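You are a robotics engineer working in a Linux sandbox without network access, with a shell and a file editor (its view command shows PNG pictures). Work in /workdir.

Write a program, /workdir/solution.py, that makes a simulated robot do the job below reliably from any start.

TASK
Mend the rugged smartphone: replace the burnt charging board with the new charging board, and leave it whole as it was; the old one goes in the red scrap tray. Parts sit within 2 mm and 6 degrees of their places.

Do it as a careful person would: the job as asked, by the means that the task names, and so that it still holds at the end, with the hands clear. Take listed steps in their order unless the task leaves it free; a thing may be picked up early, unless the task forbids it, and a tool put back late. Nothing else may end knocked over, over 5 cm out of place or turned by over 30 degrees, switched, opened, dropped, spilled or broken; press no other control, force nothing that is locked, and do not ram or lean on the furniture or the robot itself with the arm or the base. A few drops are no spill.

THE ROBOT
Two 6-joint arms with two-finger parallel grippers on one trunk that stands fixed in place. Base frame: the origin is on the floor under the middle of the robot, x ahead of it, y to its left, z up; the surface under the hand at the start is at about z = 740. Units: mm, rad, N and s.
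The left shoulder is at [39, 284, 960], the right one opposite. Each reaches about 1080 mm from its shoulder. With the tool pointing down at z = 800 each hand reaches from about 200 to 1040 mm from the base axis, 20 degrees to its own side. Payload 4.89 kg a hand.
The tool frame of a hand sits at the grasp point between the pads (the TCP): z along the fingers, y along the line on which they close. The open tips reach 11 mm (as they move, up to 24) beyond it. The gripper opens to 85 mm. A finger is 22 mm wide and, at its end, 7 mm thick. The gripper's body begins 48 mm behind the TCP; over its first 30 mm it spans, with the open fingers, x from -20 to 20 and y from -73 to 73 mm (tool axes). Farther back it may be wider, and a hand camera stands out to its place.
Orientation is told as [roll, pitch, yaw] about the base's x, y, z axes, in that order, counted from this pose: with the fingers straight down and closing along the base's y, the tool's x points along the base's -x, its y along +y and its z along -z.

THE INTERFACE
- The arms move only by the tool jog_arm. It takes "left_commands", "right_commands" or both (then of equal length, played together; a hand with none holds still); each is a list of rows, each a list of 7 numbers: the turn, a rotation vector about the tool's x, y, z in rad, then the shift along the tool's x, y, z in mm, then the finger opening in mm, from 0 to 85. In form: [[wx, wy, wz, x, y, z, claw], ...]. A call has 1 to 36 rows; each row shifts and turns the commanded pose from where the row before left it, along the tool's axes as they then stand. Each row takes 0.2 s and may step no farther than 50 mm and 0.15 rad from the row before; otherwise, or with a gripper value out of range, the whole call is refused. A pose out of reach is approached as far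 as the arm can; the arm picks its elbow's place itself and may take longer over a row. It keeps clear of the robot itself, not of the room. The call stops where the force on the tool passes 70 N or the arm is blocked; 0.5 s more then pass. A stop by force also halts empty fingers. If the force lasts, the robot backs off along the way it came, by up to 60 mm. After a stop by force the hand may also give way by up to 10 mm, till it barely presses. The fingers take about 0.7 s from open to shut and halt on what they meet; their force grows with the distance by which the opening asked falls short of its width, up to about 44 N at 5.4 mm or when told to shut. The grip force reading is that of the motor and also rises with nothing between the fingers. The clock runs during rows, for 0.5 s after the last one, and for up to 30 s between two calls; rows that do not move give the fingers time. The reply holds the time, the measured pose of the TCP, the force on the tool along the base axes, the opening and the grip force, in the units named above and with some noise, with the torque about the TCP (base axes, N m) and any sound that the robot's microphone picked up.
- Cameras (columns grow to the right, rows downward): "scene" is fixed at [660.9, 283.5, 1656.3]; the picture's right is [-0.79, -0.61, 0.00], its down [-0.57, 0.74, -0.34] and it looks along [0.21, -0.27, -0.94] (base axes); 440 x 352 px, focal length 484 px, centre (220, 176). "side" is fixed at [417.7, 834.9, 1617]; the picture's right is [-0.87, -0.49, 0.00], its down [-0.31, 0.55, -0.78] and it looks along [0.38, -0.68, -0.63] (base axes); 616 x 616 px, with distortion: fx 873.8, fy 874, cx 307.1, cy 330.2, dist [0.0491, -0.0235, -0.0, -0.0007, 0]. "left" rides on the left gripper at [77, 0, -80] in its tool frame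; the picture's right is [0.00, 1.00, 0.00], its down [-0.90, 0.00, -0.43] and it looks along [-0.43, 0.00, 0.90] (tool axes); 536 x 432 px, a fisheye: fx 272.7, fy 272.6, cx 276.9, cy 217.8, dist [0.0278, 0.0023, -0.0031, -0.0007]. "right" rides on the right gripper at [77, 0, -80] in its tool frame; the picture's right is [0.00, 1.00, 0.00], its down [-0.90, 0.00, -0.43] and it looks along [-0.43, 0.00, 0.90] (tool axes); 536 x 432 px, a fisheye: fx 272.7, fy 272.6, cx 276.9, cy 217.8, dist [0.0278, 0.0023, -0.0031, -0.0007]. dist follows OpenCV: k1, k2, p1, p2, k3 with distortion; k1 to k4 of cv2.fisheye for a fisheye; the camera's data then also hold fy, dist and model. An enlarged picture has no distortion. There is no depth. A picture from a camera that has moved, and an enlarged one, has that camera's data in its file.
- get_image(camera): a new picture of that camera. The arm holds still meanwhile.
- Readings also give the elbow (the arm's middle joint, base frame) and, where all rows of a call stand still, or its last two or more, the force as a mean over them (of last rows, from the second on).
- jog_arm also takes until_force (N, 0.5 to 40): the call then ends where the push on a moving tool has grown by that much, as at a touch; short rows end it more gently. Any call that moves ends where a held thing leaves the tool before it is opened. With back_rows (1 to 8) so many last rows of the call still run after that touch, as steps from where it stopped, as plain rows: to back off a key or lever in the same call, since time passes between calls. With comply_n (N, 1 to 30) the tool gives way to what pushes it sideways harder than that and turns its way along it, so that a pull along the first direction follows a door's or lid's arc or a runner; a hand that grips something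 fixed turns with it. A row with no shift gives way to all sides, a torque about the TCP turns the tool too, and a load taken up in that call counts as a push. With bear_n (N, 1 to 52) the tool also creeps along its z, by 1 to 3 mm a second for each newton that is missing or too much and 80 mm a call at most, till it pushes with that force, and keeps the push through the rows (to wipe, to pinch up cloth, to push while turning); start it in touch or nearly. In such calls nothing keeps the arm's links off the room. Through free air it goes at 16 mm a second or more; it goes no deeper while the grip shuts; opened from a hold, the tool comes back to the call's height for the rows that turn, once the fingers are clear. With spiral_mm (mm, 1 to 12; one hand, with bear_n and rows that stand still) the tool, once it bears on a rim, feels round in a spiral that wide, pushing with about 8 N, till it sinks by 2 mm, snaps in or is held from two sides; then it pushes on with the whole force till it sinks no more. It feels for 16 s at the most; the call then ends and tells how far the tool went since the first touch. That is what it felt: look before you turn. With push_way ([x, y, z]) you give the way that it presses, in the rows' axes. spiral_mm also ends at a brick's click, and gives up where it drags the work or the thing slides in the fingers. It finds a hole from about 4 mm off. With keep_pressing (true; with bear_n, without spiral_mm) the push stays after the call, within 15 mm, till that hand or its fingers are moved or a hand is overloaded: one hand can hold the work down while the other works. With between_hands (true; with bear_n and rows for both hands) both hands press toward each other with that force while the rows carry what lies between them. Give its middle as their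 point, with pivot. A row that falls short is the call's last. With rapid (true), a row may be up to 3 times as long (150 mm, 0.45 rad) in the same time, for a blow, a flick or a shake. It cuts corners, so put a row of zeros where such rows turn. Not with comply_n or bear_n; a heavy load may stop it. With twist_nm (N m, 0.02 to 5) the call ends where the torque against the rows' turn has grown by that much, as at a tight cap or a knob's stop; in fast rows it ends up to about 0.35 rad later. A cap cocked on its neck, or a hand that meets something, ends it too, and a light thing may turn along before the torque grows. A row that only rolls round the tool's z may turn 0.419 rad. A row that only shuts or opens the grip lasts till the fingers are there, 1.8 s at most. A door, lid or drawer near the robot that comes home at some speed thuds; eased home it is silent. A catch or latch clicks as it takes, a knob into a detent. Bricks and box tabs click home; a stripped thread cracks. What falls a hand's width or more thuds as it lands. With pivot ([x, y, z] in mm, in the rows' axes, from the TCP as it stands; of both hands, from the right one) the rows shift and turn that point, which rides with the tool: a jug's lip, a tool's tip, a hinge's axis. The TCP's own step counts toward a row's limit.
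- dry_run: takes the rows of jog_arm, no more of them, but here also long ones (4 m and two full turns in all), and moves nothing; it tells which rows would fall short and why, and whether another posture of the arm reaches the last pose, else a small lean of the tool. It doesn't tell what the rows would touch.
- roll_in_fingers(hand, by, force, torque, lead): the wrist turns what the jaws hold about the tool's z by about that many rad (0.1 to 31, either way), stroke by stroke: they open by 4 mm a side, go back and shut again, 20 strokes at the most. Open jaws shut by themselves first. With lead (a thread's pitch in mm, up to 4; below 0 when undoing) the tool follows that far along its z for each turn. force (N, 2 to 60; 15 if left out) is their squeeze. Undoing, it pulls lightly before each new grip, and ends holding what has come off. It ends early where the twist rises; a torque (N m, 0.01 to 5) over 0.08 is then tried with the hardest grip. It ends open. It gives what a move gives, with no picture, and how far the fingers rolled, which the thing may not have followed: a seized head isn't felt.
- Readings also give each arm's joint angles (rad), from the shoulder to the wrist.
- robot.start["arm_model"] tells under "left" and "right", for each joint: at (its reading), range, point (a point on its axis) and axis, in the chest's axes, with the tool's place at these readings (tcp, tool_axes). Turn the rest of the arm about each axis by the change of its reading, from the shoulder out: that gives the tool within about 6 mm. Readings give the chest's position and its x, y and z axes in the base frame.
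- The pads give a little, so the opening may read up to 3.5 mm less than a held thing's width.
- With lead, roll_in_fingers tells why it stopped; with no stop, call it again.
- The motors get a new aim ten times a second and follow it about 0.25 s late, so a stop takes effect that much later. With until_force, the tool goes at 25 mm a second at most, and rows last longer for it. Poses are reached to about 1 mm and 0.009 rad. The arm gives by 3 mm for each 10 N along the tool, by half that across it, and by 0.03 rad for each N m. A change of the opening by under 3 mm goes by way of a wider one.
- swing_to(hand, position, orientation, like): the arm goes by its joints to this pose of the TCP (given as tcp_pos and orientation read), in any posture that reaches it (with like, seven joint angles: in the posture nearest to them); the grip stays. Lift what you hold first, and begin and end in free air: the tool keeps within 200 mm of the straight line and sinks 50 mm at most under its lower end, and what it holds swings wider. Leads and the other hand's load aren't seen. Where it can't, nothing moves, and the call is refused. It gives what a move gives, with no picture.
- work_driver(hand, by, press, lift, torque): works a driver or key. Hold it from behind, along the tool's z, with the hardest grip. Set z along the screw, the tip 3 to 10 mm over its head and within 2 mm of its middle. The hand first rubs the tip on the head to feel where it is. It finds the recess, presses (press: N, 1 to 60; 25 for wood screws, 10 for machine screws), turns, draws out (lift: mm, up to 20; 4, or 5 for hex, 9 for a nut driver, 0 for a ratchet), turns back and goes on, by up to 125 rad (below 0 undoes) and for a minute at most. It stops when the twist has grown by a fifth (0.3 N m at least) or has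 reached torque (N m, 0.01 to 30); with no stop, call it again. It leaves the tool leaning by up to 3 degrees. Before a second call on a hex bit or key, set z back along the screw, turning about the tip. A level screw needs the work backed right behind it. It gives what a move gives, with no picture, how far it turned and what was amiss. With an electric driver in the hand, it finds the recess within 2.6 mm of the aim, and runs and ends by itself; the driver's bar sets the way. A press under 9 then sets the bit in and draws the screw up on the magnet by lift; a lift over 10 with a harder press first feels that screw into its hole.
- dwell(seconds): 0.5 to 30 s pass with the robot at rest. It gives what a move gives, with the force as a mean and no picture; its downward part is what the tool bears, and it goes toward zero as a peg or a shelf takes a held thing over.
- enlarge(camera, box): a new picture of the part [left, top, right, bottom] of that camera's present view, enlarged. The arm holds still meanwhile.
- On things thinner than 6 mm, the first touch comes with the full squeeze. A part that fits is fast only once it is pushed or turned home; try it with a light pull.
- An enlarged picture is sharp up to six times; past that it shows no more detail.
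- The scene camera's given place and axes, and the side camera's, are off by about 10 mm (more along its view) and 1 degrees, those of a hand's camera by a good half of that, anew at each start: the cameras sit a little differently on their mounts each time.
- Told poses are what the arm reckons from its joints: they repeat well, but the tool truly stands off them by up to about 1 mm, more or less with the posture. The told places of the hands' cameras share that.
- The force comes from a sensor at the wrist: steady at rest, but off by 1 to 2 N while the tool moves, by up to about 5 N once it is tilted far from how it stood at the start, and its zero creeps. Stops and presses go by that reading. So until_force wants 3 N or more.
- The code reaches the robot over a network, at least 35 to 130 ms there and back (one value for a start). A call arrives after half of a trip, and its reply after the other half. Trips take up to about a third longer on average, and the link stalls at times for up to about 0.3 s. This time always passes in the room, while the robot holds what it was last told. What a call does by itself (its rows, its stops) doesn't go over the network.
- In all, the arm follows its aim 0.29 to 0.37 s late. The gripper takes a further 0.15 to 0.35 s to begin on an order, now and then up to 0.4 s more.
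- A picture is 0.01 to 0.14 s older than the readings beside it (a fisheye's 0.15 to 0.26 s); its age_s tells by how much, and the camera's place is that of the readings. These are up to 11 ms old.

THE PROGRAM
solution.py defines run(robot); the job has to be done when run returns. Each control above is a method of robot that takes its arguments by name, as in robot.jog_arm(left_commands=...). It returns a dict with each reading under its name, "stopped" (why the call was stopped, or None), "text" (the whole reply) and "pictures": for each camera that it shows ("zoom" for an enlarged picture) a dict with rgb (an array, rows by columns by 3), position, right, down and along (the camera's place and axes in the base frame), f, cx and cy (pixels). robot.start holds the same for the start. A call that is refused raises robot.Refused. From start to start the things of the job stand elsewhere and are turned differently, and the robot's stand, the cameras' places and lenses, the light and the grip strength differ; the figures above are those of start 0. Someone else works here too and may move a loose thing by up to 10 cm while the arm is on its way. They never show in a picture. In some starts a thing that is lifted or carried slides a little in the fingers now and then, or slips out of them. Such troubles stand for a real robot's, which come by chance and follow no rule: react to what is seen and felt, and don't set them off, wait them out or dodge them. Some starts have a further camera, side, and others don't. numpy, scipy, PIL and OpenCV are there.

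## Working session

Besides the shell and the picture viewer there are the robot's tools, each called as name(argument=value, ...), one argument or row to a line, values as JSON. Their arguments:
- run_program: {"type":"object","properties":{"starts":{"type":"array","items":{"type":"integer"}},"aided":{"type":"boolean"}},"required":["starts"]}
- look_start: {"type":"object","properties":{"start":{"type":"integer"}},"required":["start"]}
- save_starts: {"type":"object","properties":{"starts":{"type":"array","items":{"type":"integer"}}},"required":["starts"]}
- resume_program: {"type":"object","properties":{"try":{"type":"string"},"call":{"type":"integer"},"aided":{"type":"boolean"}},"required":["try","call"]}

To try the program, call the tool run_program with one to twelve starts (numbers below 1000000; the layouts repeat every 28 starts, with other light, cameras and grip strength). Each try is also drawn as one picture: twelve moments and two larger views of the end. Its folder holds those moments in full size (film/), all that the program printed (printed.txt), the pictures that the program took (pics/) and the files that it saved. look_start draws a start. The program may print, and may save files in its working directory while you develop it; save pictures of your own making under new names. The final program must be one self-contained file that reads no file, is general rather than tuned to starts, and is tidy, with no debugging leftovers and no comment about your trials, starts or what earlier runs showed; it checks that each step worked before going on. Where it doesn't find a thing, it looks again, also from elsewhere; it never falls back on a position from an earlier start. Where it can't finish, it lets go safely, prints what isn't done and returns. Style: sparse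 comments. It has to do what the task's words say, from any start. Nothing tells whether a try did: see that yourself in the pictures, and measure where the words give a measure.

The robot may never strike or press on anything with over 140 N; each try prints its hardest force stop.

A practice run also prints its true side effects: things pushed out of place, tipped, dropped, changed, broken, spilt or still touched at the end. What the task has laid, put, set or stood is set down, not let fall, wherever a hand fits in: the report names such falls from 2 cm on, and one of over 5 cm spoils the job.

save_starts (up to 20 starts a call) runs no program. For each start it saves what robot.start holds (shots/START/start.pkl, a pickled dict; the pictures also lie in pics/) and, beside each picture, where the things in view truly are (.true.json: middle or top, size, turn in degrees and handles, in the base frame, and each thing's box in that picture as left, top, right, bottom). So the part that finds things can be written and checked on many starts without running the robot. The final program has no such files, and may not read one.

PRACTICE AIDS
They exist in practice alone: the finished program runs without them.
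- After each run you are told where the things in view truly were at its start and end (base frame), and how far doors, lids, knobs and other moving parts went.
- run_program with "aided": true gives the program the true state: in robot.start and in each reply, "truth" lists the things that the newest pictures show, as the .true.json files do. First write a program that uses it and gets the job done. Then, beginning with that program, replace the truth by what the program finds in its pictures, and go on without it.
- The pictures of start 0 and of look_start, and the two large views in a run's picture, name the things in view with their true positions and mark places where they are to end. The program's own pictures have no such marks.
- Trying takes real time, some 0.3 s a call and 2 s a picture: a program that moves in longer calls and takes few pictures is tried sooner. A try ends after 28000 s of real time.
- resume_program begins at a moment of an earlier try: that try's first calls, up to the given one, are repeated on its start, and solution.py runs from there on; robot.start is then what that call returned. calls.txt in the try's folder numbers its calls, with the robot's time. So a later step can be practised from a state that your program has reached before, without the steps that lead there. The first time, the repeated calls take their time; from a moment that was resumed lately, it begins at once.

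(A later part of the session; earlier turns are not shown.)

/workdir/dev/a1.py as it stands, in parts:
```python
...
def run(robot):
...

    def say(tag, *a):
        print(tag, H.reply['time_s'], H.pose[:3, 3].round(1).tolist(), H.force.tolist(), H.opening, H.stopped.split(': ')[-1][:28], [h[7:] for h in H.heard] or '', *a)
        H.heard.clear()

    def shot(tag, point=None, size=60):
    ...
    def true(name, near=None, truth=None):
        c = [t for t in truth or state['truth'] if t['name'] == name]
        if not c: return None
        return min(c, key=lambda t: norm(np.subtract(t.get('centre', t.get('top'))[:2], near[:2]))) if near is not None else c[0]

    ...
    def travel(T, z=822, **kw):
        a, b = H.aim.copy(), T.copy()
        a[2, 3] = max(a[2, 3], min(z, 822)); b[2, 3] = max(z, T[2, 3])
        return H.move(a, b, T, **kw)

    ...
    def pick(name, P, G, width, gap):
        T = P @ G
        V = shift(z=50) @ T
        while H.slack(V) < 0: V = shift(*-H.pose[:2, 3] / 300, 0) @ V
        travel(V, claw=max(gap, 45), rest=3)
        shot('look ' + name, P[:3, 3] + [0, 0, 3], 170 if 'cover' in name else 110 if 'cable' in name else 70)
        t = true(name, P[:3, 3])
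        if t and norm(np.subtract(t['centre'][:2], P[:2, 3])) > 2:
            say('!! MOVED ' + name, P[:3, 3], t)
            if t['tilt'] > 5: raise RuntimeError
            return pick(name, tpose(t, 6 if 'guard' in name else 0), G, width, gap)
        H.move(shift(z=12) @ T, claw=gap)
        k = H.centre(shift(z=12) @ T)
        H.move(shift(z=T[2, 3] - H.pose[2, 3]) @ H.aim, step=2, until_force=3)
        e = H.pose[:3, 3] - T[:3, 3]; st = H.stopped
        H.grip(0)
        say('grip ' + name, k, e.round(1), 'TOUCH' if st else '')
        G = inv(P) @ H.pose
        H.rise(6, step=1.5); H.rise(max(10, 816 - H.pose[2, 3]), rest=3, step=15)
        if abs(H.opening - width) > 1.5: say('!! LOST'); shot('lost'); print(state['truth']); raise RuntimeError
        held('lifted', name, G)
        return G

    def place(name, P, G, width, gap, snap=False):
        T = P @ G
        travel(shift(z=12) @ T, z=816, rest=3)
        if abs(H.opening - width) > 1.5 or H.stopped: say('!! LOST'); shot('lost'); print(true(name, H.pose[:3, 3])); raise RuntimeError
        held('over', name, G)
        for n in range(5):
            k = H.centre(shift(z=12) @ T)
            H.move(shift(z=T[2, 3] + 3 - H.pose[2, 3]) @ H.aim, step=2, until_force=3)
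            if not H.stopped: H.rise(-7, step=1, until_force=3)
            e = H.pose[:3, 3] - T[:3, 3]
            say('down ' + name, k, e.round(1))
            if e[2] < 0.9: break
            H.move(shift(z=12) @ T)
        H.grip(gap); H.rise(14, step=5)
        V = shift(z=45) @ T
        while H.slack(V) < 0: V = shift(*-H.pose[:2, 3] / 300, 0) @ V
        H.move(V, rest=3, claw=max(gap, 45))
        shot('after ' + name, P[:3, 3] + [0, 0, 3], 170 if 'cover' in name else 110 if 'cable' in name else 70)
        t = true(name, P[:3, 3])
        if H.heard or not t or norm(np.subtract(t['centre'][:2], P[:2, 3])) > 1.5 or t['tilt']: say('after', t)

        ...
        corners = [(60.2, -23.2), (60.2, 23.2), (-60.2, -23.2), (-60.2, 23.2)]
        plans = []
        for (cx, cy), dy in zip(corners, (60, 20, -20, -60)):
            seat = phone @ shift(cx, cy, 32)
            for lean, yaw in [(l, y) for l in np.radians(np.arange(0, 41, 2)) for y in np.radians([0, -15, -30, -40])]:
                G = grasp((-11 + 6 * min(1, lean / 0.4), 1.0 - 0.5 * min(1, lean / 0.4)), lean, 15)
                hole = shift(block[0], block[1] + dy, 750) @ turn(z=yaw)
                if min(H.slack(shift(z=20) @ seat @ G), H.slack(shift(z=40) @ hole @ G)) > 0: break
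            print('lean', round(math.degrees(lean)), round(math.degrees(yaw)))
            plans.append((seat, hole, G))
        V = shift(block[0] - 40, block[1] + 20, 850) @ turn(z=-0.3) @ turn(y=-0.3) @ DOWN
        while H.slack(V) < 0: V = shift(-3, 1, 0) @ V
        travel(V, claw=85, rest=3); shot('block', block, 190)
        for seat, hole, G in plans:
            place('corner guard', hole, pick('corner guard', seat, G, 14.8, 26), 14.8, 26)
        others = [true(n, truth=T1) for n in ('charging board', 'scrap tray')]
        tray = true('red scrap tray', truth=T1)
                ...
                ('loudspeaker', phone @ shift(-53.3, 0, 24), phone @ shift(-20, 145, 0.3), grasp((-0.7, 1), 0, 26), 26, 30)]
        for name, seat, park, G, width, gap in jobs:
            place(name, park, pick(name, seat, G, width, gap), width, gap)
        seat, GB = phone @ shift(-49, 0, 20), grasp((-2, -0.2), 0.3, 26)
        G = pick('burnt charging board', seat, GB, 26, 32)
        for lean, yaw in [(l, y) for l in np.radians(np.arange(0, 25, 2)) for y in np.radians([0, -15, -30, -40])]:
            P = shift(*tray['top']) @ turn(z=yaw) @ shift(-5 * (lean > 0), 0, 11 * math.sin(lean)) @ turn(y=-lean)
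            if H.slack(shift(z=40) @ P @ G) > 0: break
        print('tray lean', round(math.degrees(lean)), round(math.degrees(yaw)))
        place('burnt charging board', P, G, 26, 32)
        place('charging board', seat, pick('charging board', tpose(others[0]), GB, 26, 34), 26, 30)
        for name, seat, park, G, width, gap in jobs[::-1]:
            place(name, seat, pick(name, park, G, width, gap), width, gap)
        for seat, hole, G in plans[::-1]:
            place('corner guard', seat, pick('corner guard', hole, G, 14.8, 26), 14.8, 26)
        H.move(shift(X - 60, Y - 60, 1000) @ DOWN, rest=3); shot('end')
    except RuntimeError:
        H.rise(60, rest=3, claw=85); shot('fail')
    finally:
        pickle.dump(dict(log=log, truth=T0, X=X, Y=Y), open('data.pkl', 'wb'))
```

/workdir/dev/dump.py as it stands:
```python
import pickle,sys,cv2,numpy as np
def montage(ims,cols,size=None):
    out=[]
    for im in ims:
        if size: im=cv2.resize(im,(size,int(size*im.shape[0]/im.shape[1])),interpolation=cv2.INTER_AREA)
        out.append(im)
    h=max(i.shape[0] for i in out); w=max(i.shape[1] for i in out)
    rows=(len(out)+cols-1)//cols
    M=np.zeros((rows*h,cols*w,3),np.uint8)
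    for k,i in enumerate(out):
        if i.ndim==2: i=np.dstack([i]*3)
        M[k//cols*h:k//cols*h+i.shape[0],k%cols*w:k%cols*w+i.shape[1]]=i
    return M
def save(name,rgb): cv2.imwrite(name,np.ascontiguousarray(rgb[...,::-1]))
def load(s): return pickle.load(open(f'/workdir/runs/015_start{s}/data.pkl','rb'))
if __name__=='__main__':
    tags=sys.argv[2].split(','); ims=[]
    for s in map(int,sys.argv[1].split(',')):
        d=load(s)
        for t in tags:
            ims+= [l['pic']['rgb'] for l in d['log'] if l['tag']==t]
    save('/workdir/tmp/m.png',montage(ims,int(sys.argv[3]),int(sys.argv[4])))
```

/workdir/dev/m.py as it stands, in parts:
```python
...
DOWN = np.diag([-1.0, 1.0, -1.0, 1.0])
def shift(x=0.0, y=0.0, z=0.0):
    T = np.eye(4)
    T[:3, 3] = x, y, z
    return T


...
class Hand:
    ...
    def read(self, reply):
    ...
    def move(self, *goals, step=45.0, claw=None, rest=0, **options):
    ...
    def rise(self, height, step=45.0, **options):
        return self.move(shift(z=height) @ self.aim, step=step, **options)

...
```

```bash
cd /workdir
cat > dev/ds.py <<'E'
import pickle,sys,cv2,numpy as np
sys.path.insert(0,'/workdir/dev')
from dump import montage,save
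def load(run):
    d=pickle.load(open(f'/workdir/runs/{run}/data.pkl','rb'))
    for l in d['log']:
        if 'pic' in l and l['pic']['rgb'].ndim<3: l['pic']['rgb']=cv2.imdecode(l['pic']['rgb'],1)
    return d
def label(im,t):
    im=im.copy(); cv2.putText(im,t,(4,18),0,0.6,(255,255,0),1,cv2.LINE_AA); return im
if __name__=='__main__':
    d=load(sys.argv[1])
    if len(sys.argv)==2: print([(i,l['tag']) for i,l in enumerate(d['log'])])
    else: save('/workdir/tmp/m.png',montage([label(d['log'][i]['pic']['rgb'],f"{i} {d['log'][i]['tag']}") for i in map(int,sys.argv[2].split(','))],int(sys.argv[3]),int(sys.argv[4])))
E
python3 dev/ds.py 019_start0; python3 dev/ds.py 019_start3; python3 -c "
import sys; sys.path.insert(0,'dev')
from ds import *
d=load('019_start0')
for l in d['log'][-3:]: print(l['tag'],[t for t in l['truth'] if 'guard' in t['name']])
"; python3 dev/ds.py 019_start0 7,8,9,10,19,20,21,22 4 400
```

```text
[(0, 'high'), (1, 'cal y90'), (2, 'cal y-90'), (3, 'cal l'), (4, 'cal r'), (5, 'touch'), (6, 'block'), (7, 'look corner guard'), (8, 'lifted corner guard'), (9, 'over corner guard'), (10, 'after corner guard'), (11, 'look corner guard'), (12, 'lifted corner guard'), (13, 'over corner guard'), (14, 'after corner guard'), (15, 'look corner guard'), (16, 'lifted corner guard'), (17, 'over corner guard'), (18, 'after corner guard'), (19, 'look corner guard'), (20, 'lifted corner guard'), (21, 'lost'), (22, 'fail')]
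[(0, 'high'), (1, 'cal y90'), (2, 'cal y-90'), (3, 'cal l'), (4, 'cal r'), (5, 'touch'), (6, 'block'), (7, 'look corner guard'), (8, 'lifted corner guard'), (9, 'over corner guard'), (10, 'after corner guard'), (11, 'look corner guard'), (12, 'lifted corner guard'), (13, 'over corner guard'), (14, 'after corner guard'), (15, 'look corner guard'), (16, 'lifted corner guard'), (17, 'over corner guard'), (18, 'after corner guard'), (19, 'look corner guard'), (20, 'lifted corner guard'), (21, 'over corner guard'), (22, 'after corner guard'), (23, 'look back cover'), (24, 'lifted back cover'), (25, 'over back cover'), (26, 'after back cover'), (27, 'look link cable'), (28, 'lifted link cable'), (29, 'over link cable'), (30, 'after link cable'), (31, 'look loudspeaker'), (32, 'lifted loudspeaker'), (33, 'over loudspeaker'), (34, 'after loudspeaker'), (35, 'look burnt charging board'), (36, 'lifted burnt charging board'), (37, 'over burnt charging board'), (38, 'after burnt charging board'), (39, 'look charging board'), (40, 'lifted charging board'), (41, 'over charging board'), (42, 'after charging board'), (43, 'look loudspeaker'), (44, 'lifted loudspeaker'), (45, 'over loudspeaker'), (46, 'after loudspeaker'), (47, 'look link cable'), (48, 'lifted link cable'), (49, 'over link cable'), (50, 'after link cable'), (51, 'look back cover'), (52, 'lifted back cover'), (53, 'over back cover'), (54, 'after back cover'), (55, 'look corner guard'), (56, 'lifted corner guard'), (57, 'over corner guard'), (58, 'after corner guard'), (59, 'look corner guard'), (60, 'lifted corner guard'), (61, 'over corner guard'), (62, 'after corner guard'), (63, 'look corner guard'), (64, 'lifted corner guard'), (65, 'over corner guard'), (66, 'after corner guard'), (67, 'look corner guard'), (68, 'lifted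 corner guard'), (69, 'over corner guard'), (70, 'after corner guard'), (71, 'end')]
lifted corner guard [{'name': 'corner guard', 'centre': [822.0, -70.0, 751.0], 'size': [15.0, 15.0, 15.0], 'yaw': -90.0, 'tilt': 0, 'foot_top_z': [744.0, 759.0]}, {'name': 'corner guard', 'centre': [822.0, -30.0, 751.0], 'size': [15.0, 15.0, 15.0], 'yaw': -90.0, 'tilt': 0, 'foot_top_z': [744.0, 759.0]}, {'name': 'corner guard', 'centre': [727.0, 124.0, 790.0], 'size': [15.0, 15.0, 15.0], 'yaw': -90.0, 'tilt': 0, 'foot_top_z': [783.0, 798.0]}, {'name': 'corner guard', 'centre': [823.0, -110.0, 751.0], 'size': [15.0, 15.0, 15.0], 'yaw': -105.0, 'tilt': 0, 'foot_top_z': [744.0, 759.0]}]
lost [{'name': 'corner guard', 'centre': [822.0, -70.0, 751.0], 'size': [15.0, 15.0, 15.0], 'yaw': -90.0, 'tilt': 0, 'foot_top_z': [744.0, 759.0]}, {'name': 'corner guard', 'centre': [822.0, -30.0, 751.0], 'size': [15.0, 15.0, 15.0], 'yaw': -90.0, 'tilt': 0, 'foot_top_z': [744.0, 759.0]}, {'name': 'corner guard', 'centre': [737.0, 84.0, 780.0], 'size': [15.0, 15.0, 15.0], 'yaw': 120.0, 'tilt': 90, 'foot_top_z': [772.0, 787.0]}, {'name': 'corner guard', 'centre': [823.0, -110.0, 751.0], 'size': [15.0, 15.0, 15.0], 'yaw': -105.0, 'tilt': 0, 'foot_top_z': [744.0, 759.0]}]
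fail [{'name': 'corner guard', 'centre': [822.0, -70.0, 751.0], 'size': [15.0, 15.0, 15.0], 'yaw': -90.0, 'tilt': 0, 'foot_top_z': [744.0, 759.0]}, {'name': 'corner guard', 'centre': [822.0, -30.0, 751.0], 'size': [15.0, 15.0, 15.0], 'yaw': -90.0, 'tilt': 0, 'foot_top_z': [744.0, 759.0]}, {'name': 'corner guard', 'centre': [737.0, 84.0, 780.0], 'size': [15.0, 15.0, 15.0], 'yaw': 120.0, 'tilt': 90, 'foot_top_z': [772.0, 787.0]}, {'name': 'corner guard', 'centre': [823.0, -110.0, 751.0], 'size': [15.0, 15.0, 15.0], 'yaw': -105.0, 'tilt': 0, 'foot_top_z': [744.0, 759.0]}]
```

View /workdir/tmp/m.png

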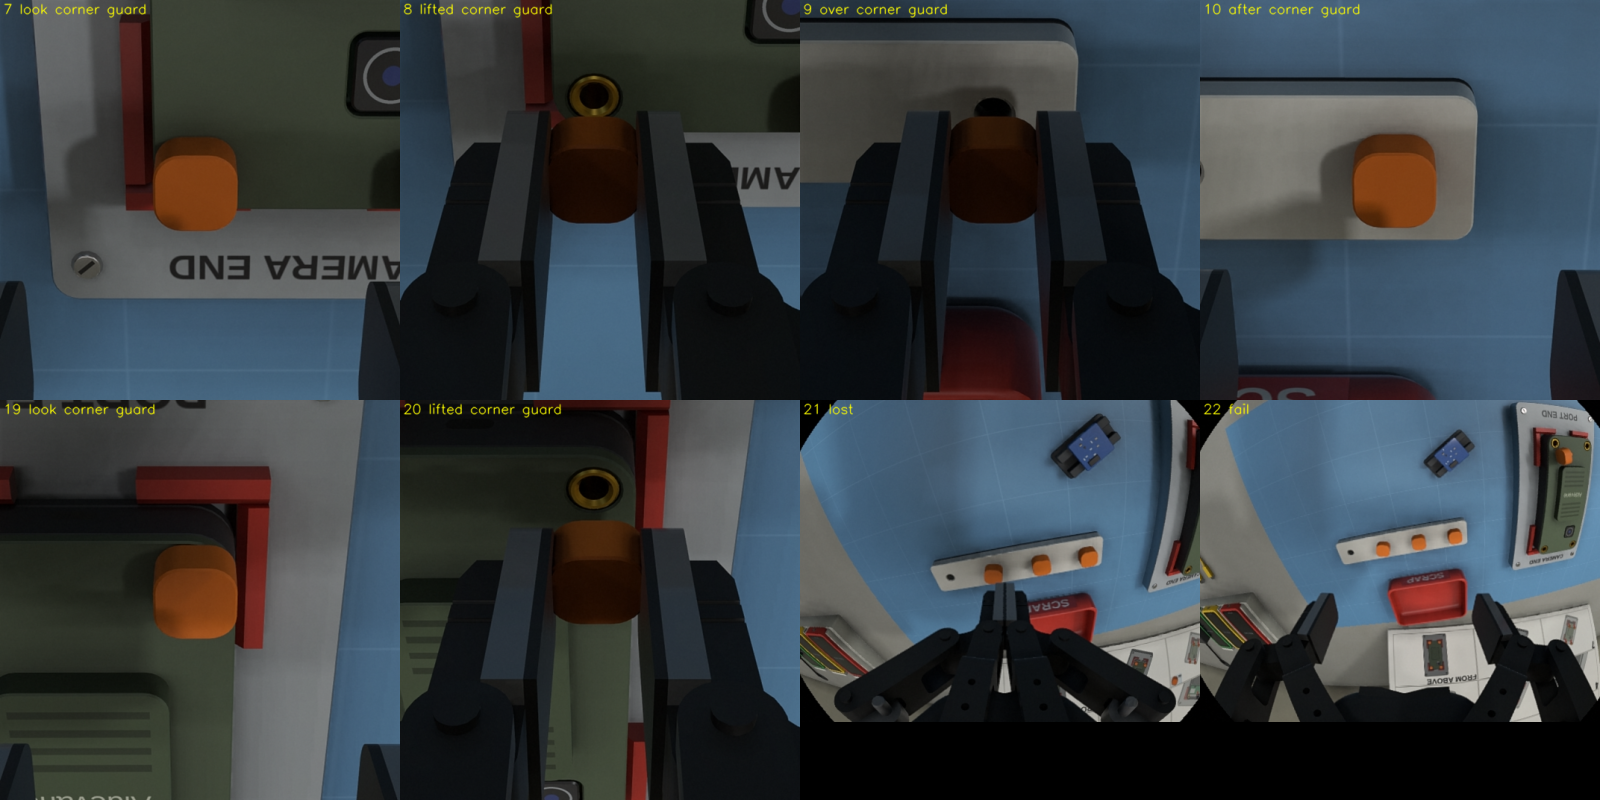

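```bash
cd /workdir; python3 -c "
import sys; sys.path.insert(0,'dev')
from ds import *
d=load('019_start3')
for i in (20,21,22,55,56,57,58,62,71):
    l=d['log'][i]; print(i,l['tag'],l['T'][:3,3],[(t['centre'],t['yaw'],t['tilt'],t['foot_top_z']) for t in l['truth'] if 'guard' in t['name'] or 'back cover' in t['name']])
"; python3 dev/ds.py 019_start3 20,21,22,54,55,56,57,58,62 3 536
```

```text
20 lifted corner guard [770.6  72.9 816.3] [([837.0, 50.0, 774.0], -90.0, 0, [769.0, 779.0]), ([872.0, -120.0, 751.0], -105.0, 0, [744.0, 759.0]), ([872.0, -80.0, 751.0], -105.0, 0, [744.0, 759.0]), ([777.0, 73.0, 791.0], -90.0, 0, [784.0, 799.0]), ([872.0, -160.0, 751.0], -120.0, 0, [744.0, 759.0])]
21 over corner guard [ 866.4 -196.6  789.8] [([837.0, 50.0, 774.0], -90.0, 0, [769.0, 779.0]), ([872.0, -120.0, 751.0], -105.0, 0, [744.0, 759.0]), ([872.0, -80.0, 751.0], -105.0, 0, [744.0, 759.0]), ([872.0, -200.0, 765.0], -120.0, 0, [757.0, 772.0]), ([872.0, -160.0, 751.0], -120.0, 0, [744.0, 759.0])]
22 after corner guard [ 865.8 -196.6  822.2] [([837.0, 50.0, 774.0], -90.0, 0, [769.0, 779.0]), ([872.0, -120.0, 751.0], -105.0, 0, [744.0, 759.0]), ([872.0, -80.0, 751.0], -105.0, 0, [744.0, 759.0]), ([872.0, -200.0, 751.0], -120.0, 0, [744.0, 759.0]), ([872.0, -160.0, 751.0], -120.0, 0, [744.0, 759.0])]
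55 look corner guard [ 864.8 -195.8  827.9] [([837.0, 50.0, 774.0], -90.0, 0, [769.0, 779.0]), ([872.0, -120.0, 751.0], -105.0, 0, [744.0, 759.0]), ([872.0, -80.0, 751.0], -105.0, 0, [744.0, 759.0]), ([872.0, -200.0, 751.0], -120.0, 0, [744.0, 759.0]), ([872.0, -160.0, 751.0], -120.0, 0, [744.0, 759.0])]
56 lifted corner guard [ 865.8 -196.5  816.7] [([837.0, 50.0, 774.0], -90.0, 0, [769.0, 779.0]), ([872.0, -120.0, 751.0], -105.0, 0, [744.0, 759.0]), ([872.0, -80.0, 751.0], -105.0, 0, [744.0, 759.0]), ([872.0, -200.0, 791.0], -120.0, 0, [783.0, 798.0]), ([872.0, -160.0, 751.0], -120.0, 0, [744.0, 759.0])]
57 over corner guard [770.7  73.2 811.5] [([837.0, 50.0, 774.0], -90.0, 0, [769.0, 779.0]), ([872.0, -120.0, 751.0], -105.0, 0, [744.0, 759.0]), ([872.0, -80.0, 751.0], -105.0, 0, [744.0, 759.0]), ([778.0, 73.0, 785.0], -90.0, 0, [777.0, 792.0]), ([872.0, -160.0, 751.0], -120.0, 0, [744.0, 759.0])]
58 after corner guard [769.8  73.1 844.7] [([837.0, 50.0, 774.0], -90.0, 0, [769.0, 779.0]), ([872.0, -120.0, 751.0], -105.0, 0, [744.0, 759.0]), ([872.0, -80.0, 751.0], -105.0, 0, [744.0, 759.0]), ([777.0, 73.0, 775.0], -90.0, 0, [768.0, 783.0]), ([872.0, -160.0, 751.0], -120.0, 0, [744.0, 759.0])]
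62 after corner guard [772.7  27.1 845.1] [([837.0, 50.0, 774.0], -90.0, 0, [769.0, 779.0]), ([872.0, -120.0, 751.0], -105.0, 0, [744.0, 759.0]), ([872.0, -80.0, 751.0], -105.0, 0, [744.0, 759.0]), ([777.0, 73.0, 775.0], -90.0, 0, [768.0, 783.0]), ([777.0, 27.0, 774.0], -90.0, 0, [766.0, 781.0])]
71 end [ 776.7  -10.5 1000.6] [([837.0, 50.0, 774.0], -90.0, 0, [769.0, 779.0]), ([897.0, 73.0, 774.0], -90.0, 0, [766.0, 781.0]), ([897.0, 27.0, 774.0], -90.0, 0, [766.0, 781.0]), ([777.0, 73.0, 775.0], -90.0, 0, [768.0, 783.0]), ([777.0, 27.0, 774.0], -90.0, 0, [766.0, 781.0])]
```

View /workdir/tmp/m.png

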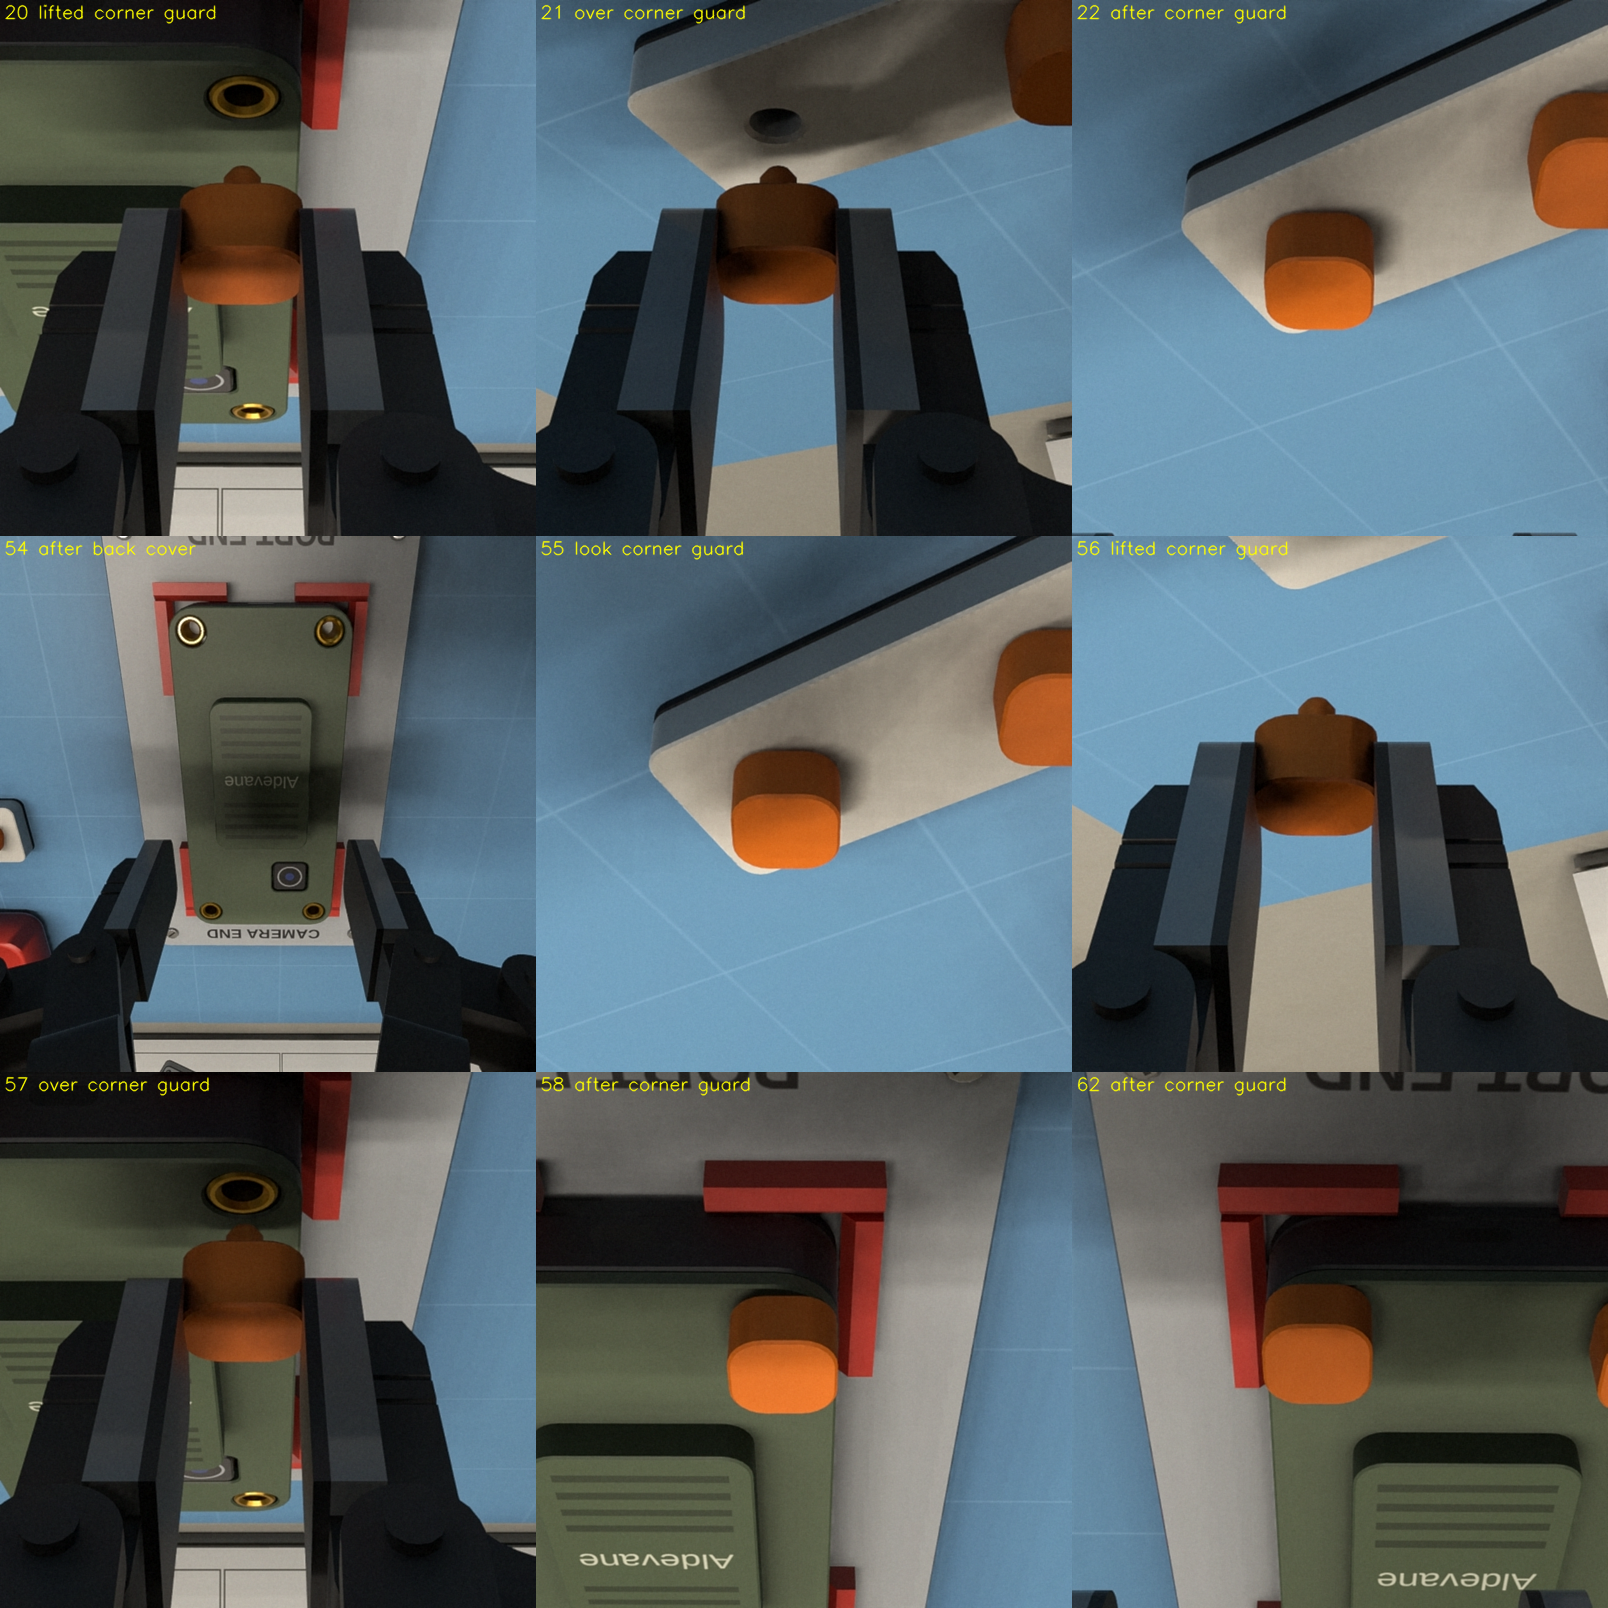

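```bash
cd /workdir; python3 dev/ds.py 019_start3 6,23,24,25,26,27,28,29,30,31,32,33,34,35,36,37,38,39,40,41,42,45,46,49,50 5 380
```

```text
(no output)
```

View /workdir/tmp/m.png

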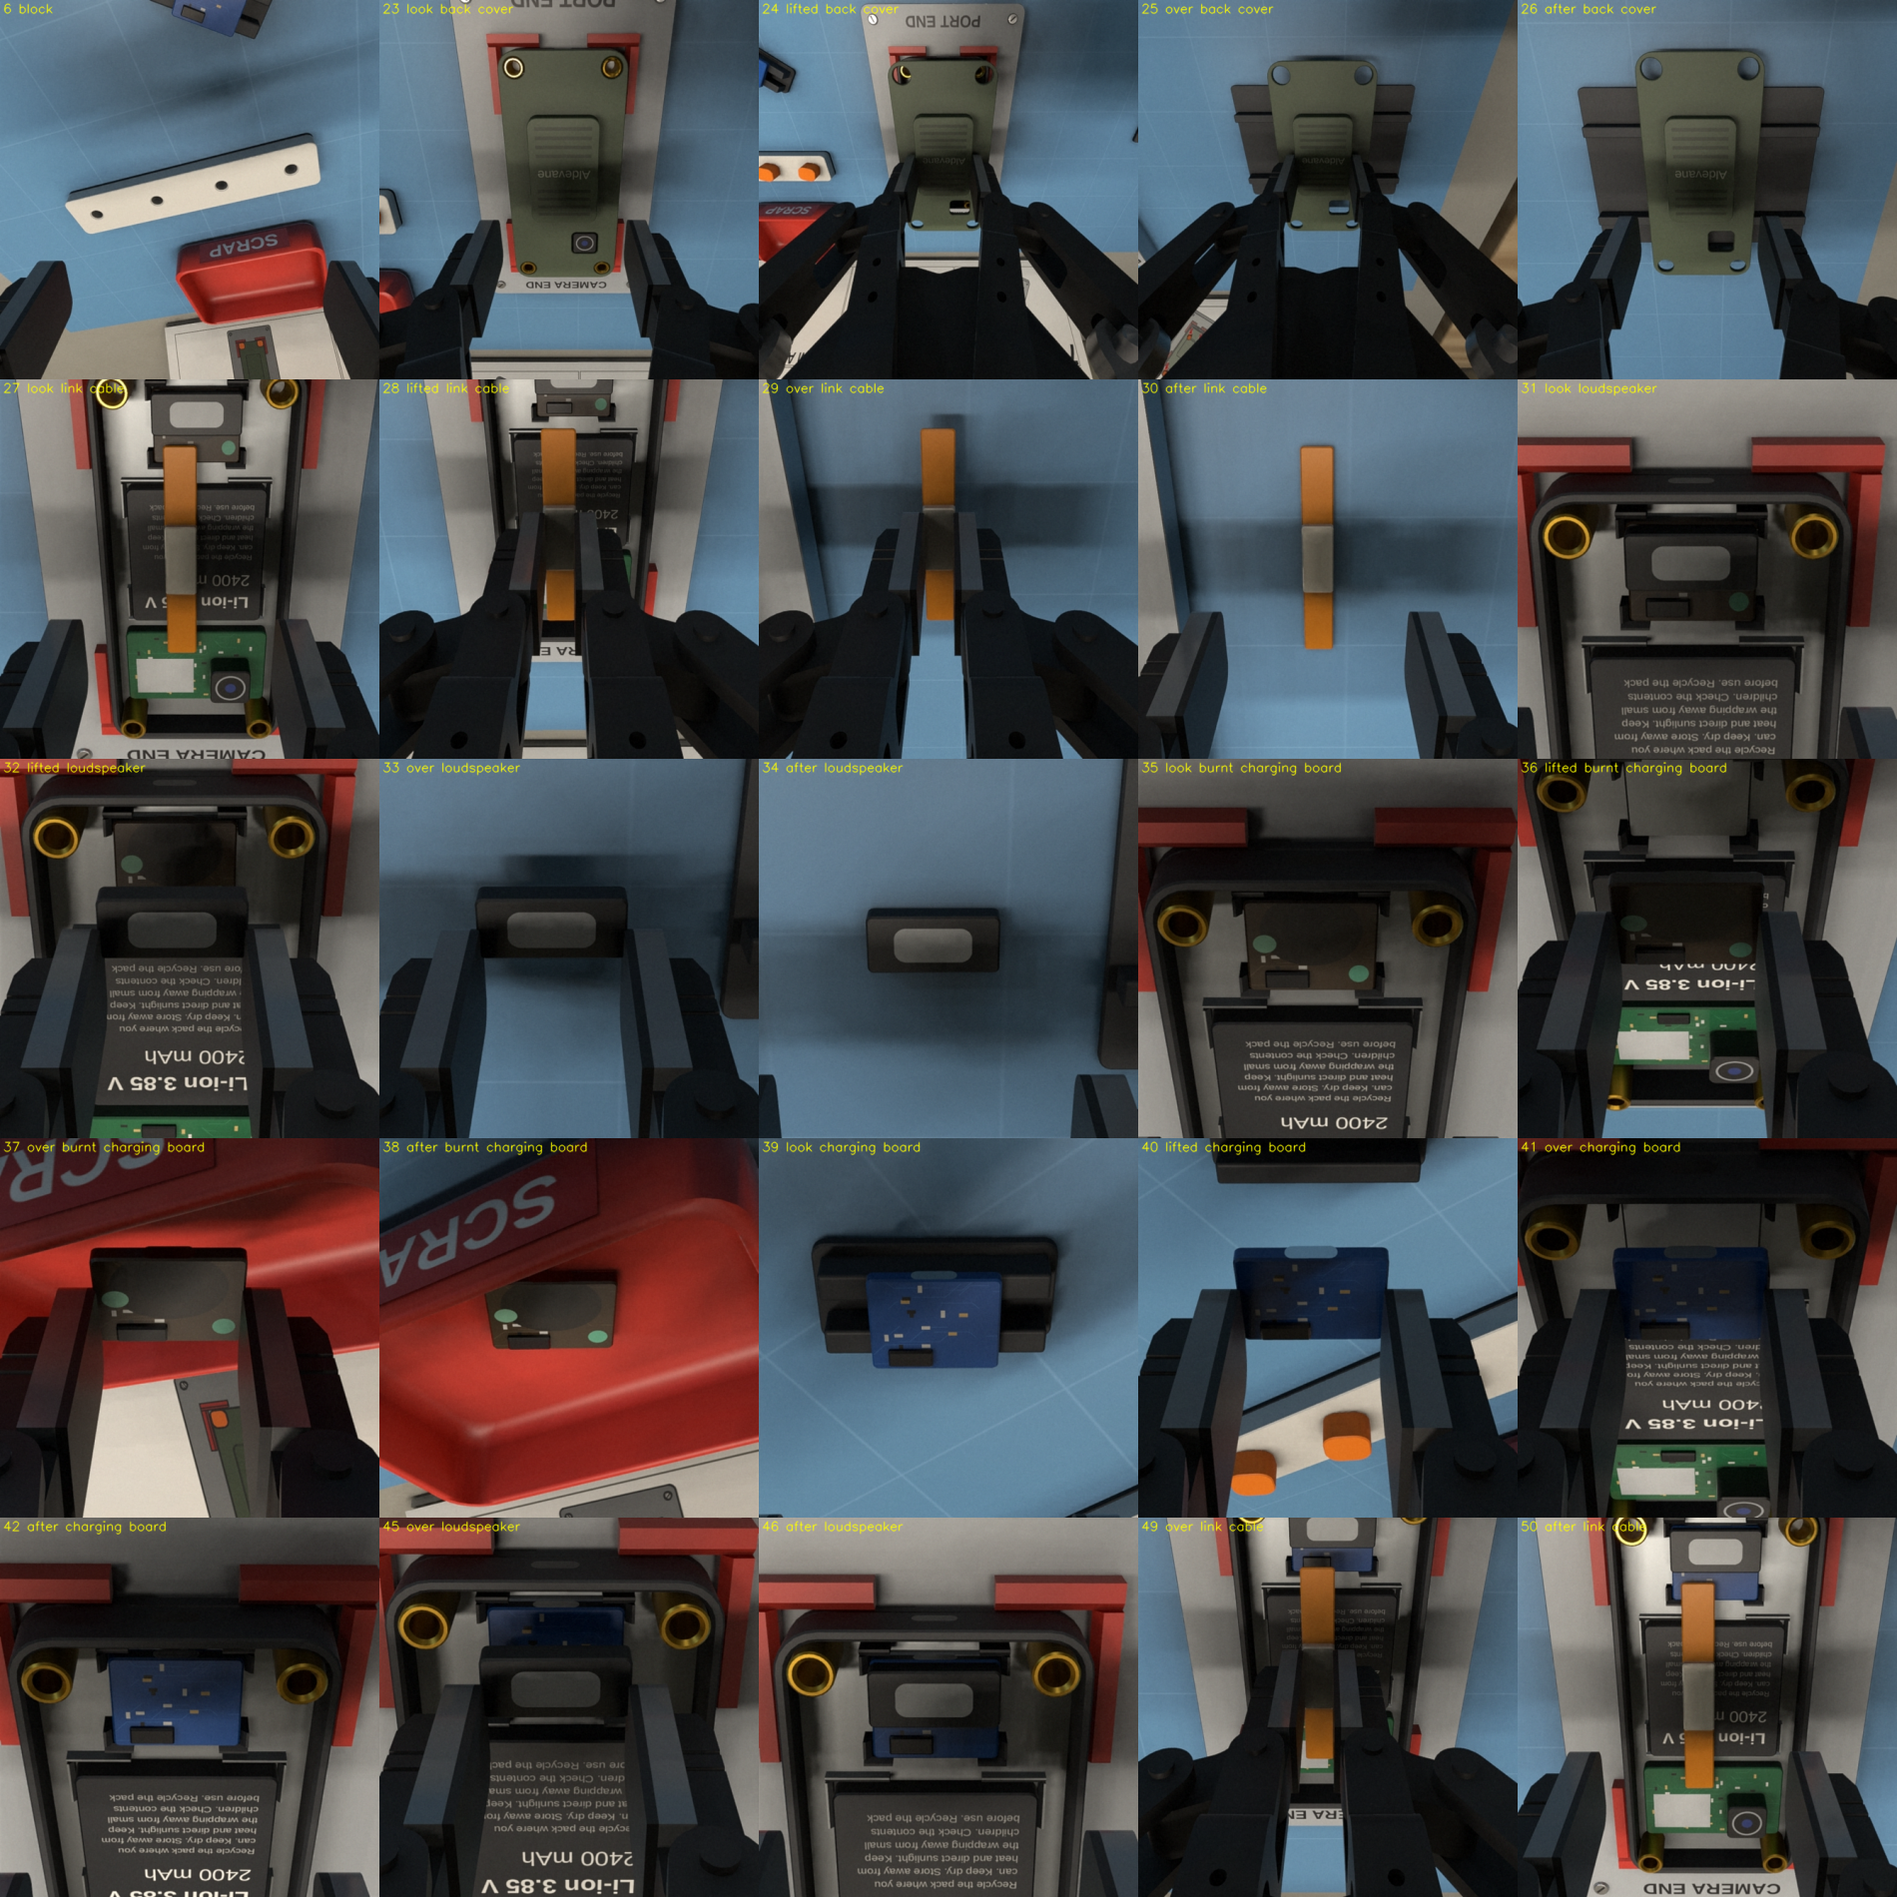

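```bash
cd /workdir; python3 - <<'E'
s=open('dev/a1.py').read()
s=s.replace("travel(shift(z=12) @ T, z=816, rest=3)","travel(shift(z=12) @ T, z=816, rest=3, step=18)")
s=s.replace("""            say('down ' + name, k, e.round(1))
            if e[2] < 0.9: break
            H.move(shift(z=12) @ T)""","""            snapped = any('snap' in h for h in H.heard)
            say('down ' + name, k, e.round(1))
            if e[2] < 0.9 or snapped or n == 4: break
            H.move(shift(z=12) @ T)""")
s=s.replace("""    def say(tag, *a):
        print(tag, H.reply['time_s'], H.pose[:3, 3].round(1).tolist(), H.force.tolist(), H.opening, H.stopped.split(': ')[-1][:28], [h[7:] for h in H.heard] or '', *a)""",
"""    notes = open('notes.txt', 'w')
    def say(tag, *a):
        print(tag, H.reply['time_s'], H.pose[:3, 3].round(1).tolist(), H.force.tolist(), H.opening, H.stopped.split(': ')[-1][:28], [h[7:] for h in H.heard] or '', *a, file=notes, flush=True)""")
s=s.replace("print('lean',","say('lean',").replace("print('tray lean'","say('tray lean'").replace("print(state['truth']); ","").replace("print(true(name, H.pose[:3, 3])); ","")
s=s.replace("""        H.rise(60, rest=3, claw=85); shot('fail')""","""        H.rise(60, claw=85); H.move(shift(X - 40, Y - 20, 950) @ DOWN, rest=3); shot('fail')
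        for t in state['truth']:
            if any(w in t['name'] for w in ('guard', 'charging', 'loud', 'link', 'back')): say('   ', t['name'], t['centre'], t['yaw'], t['tilt'], t['foot_top_z'])""")
open('dev/a1.py','w').write(s)
E
cat dev/m.py dev/a1.py > solution.py
```

```text
(no output)
```

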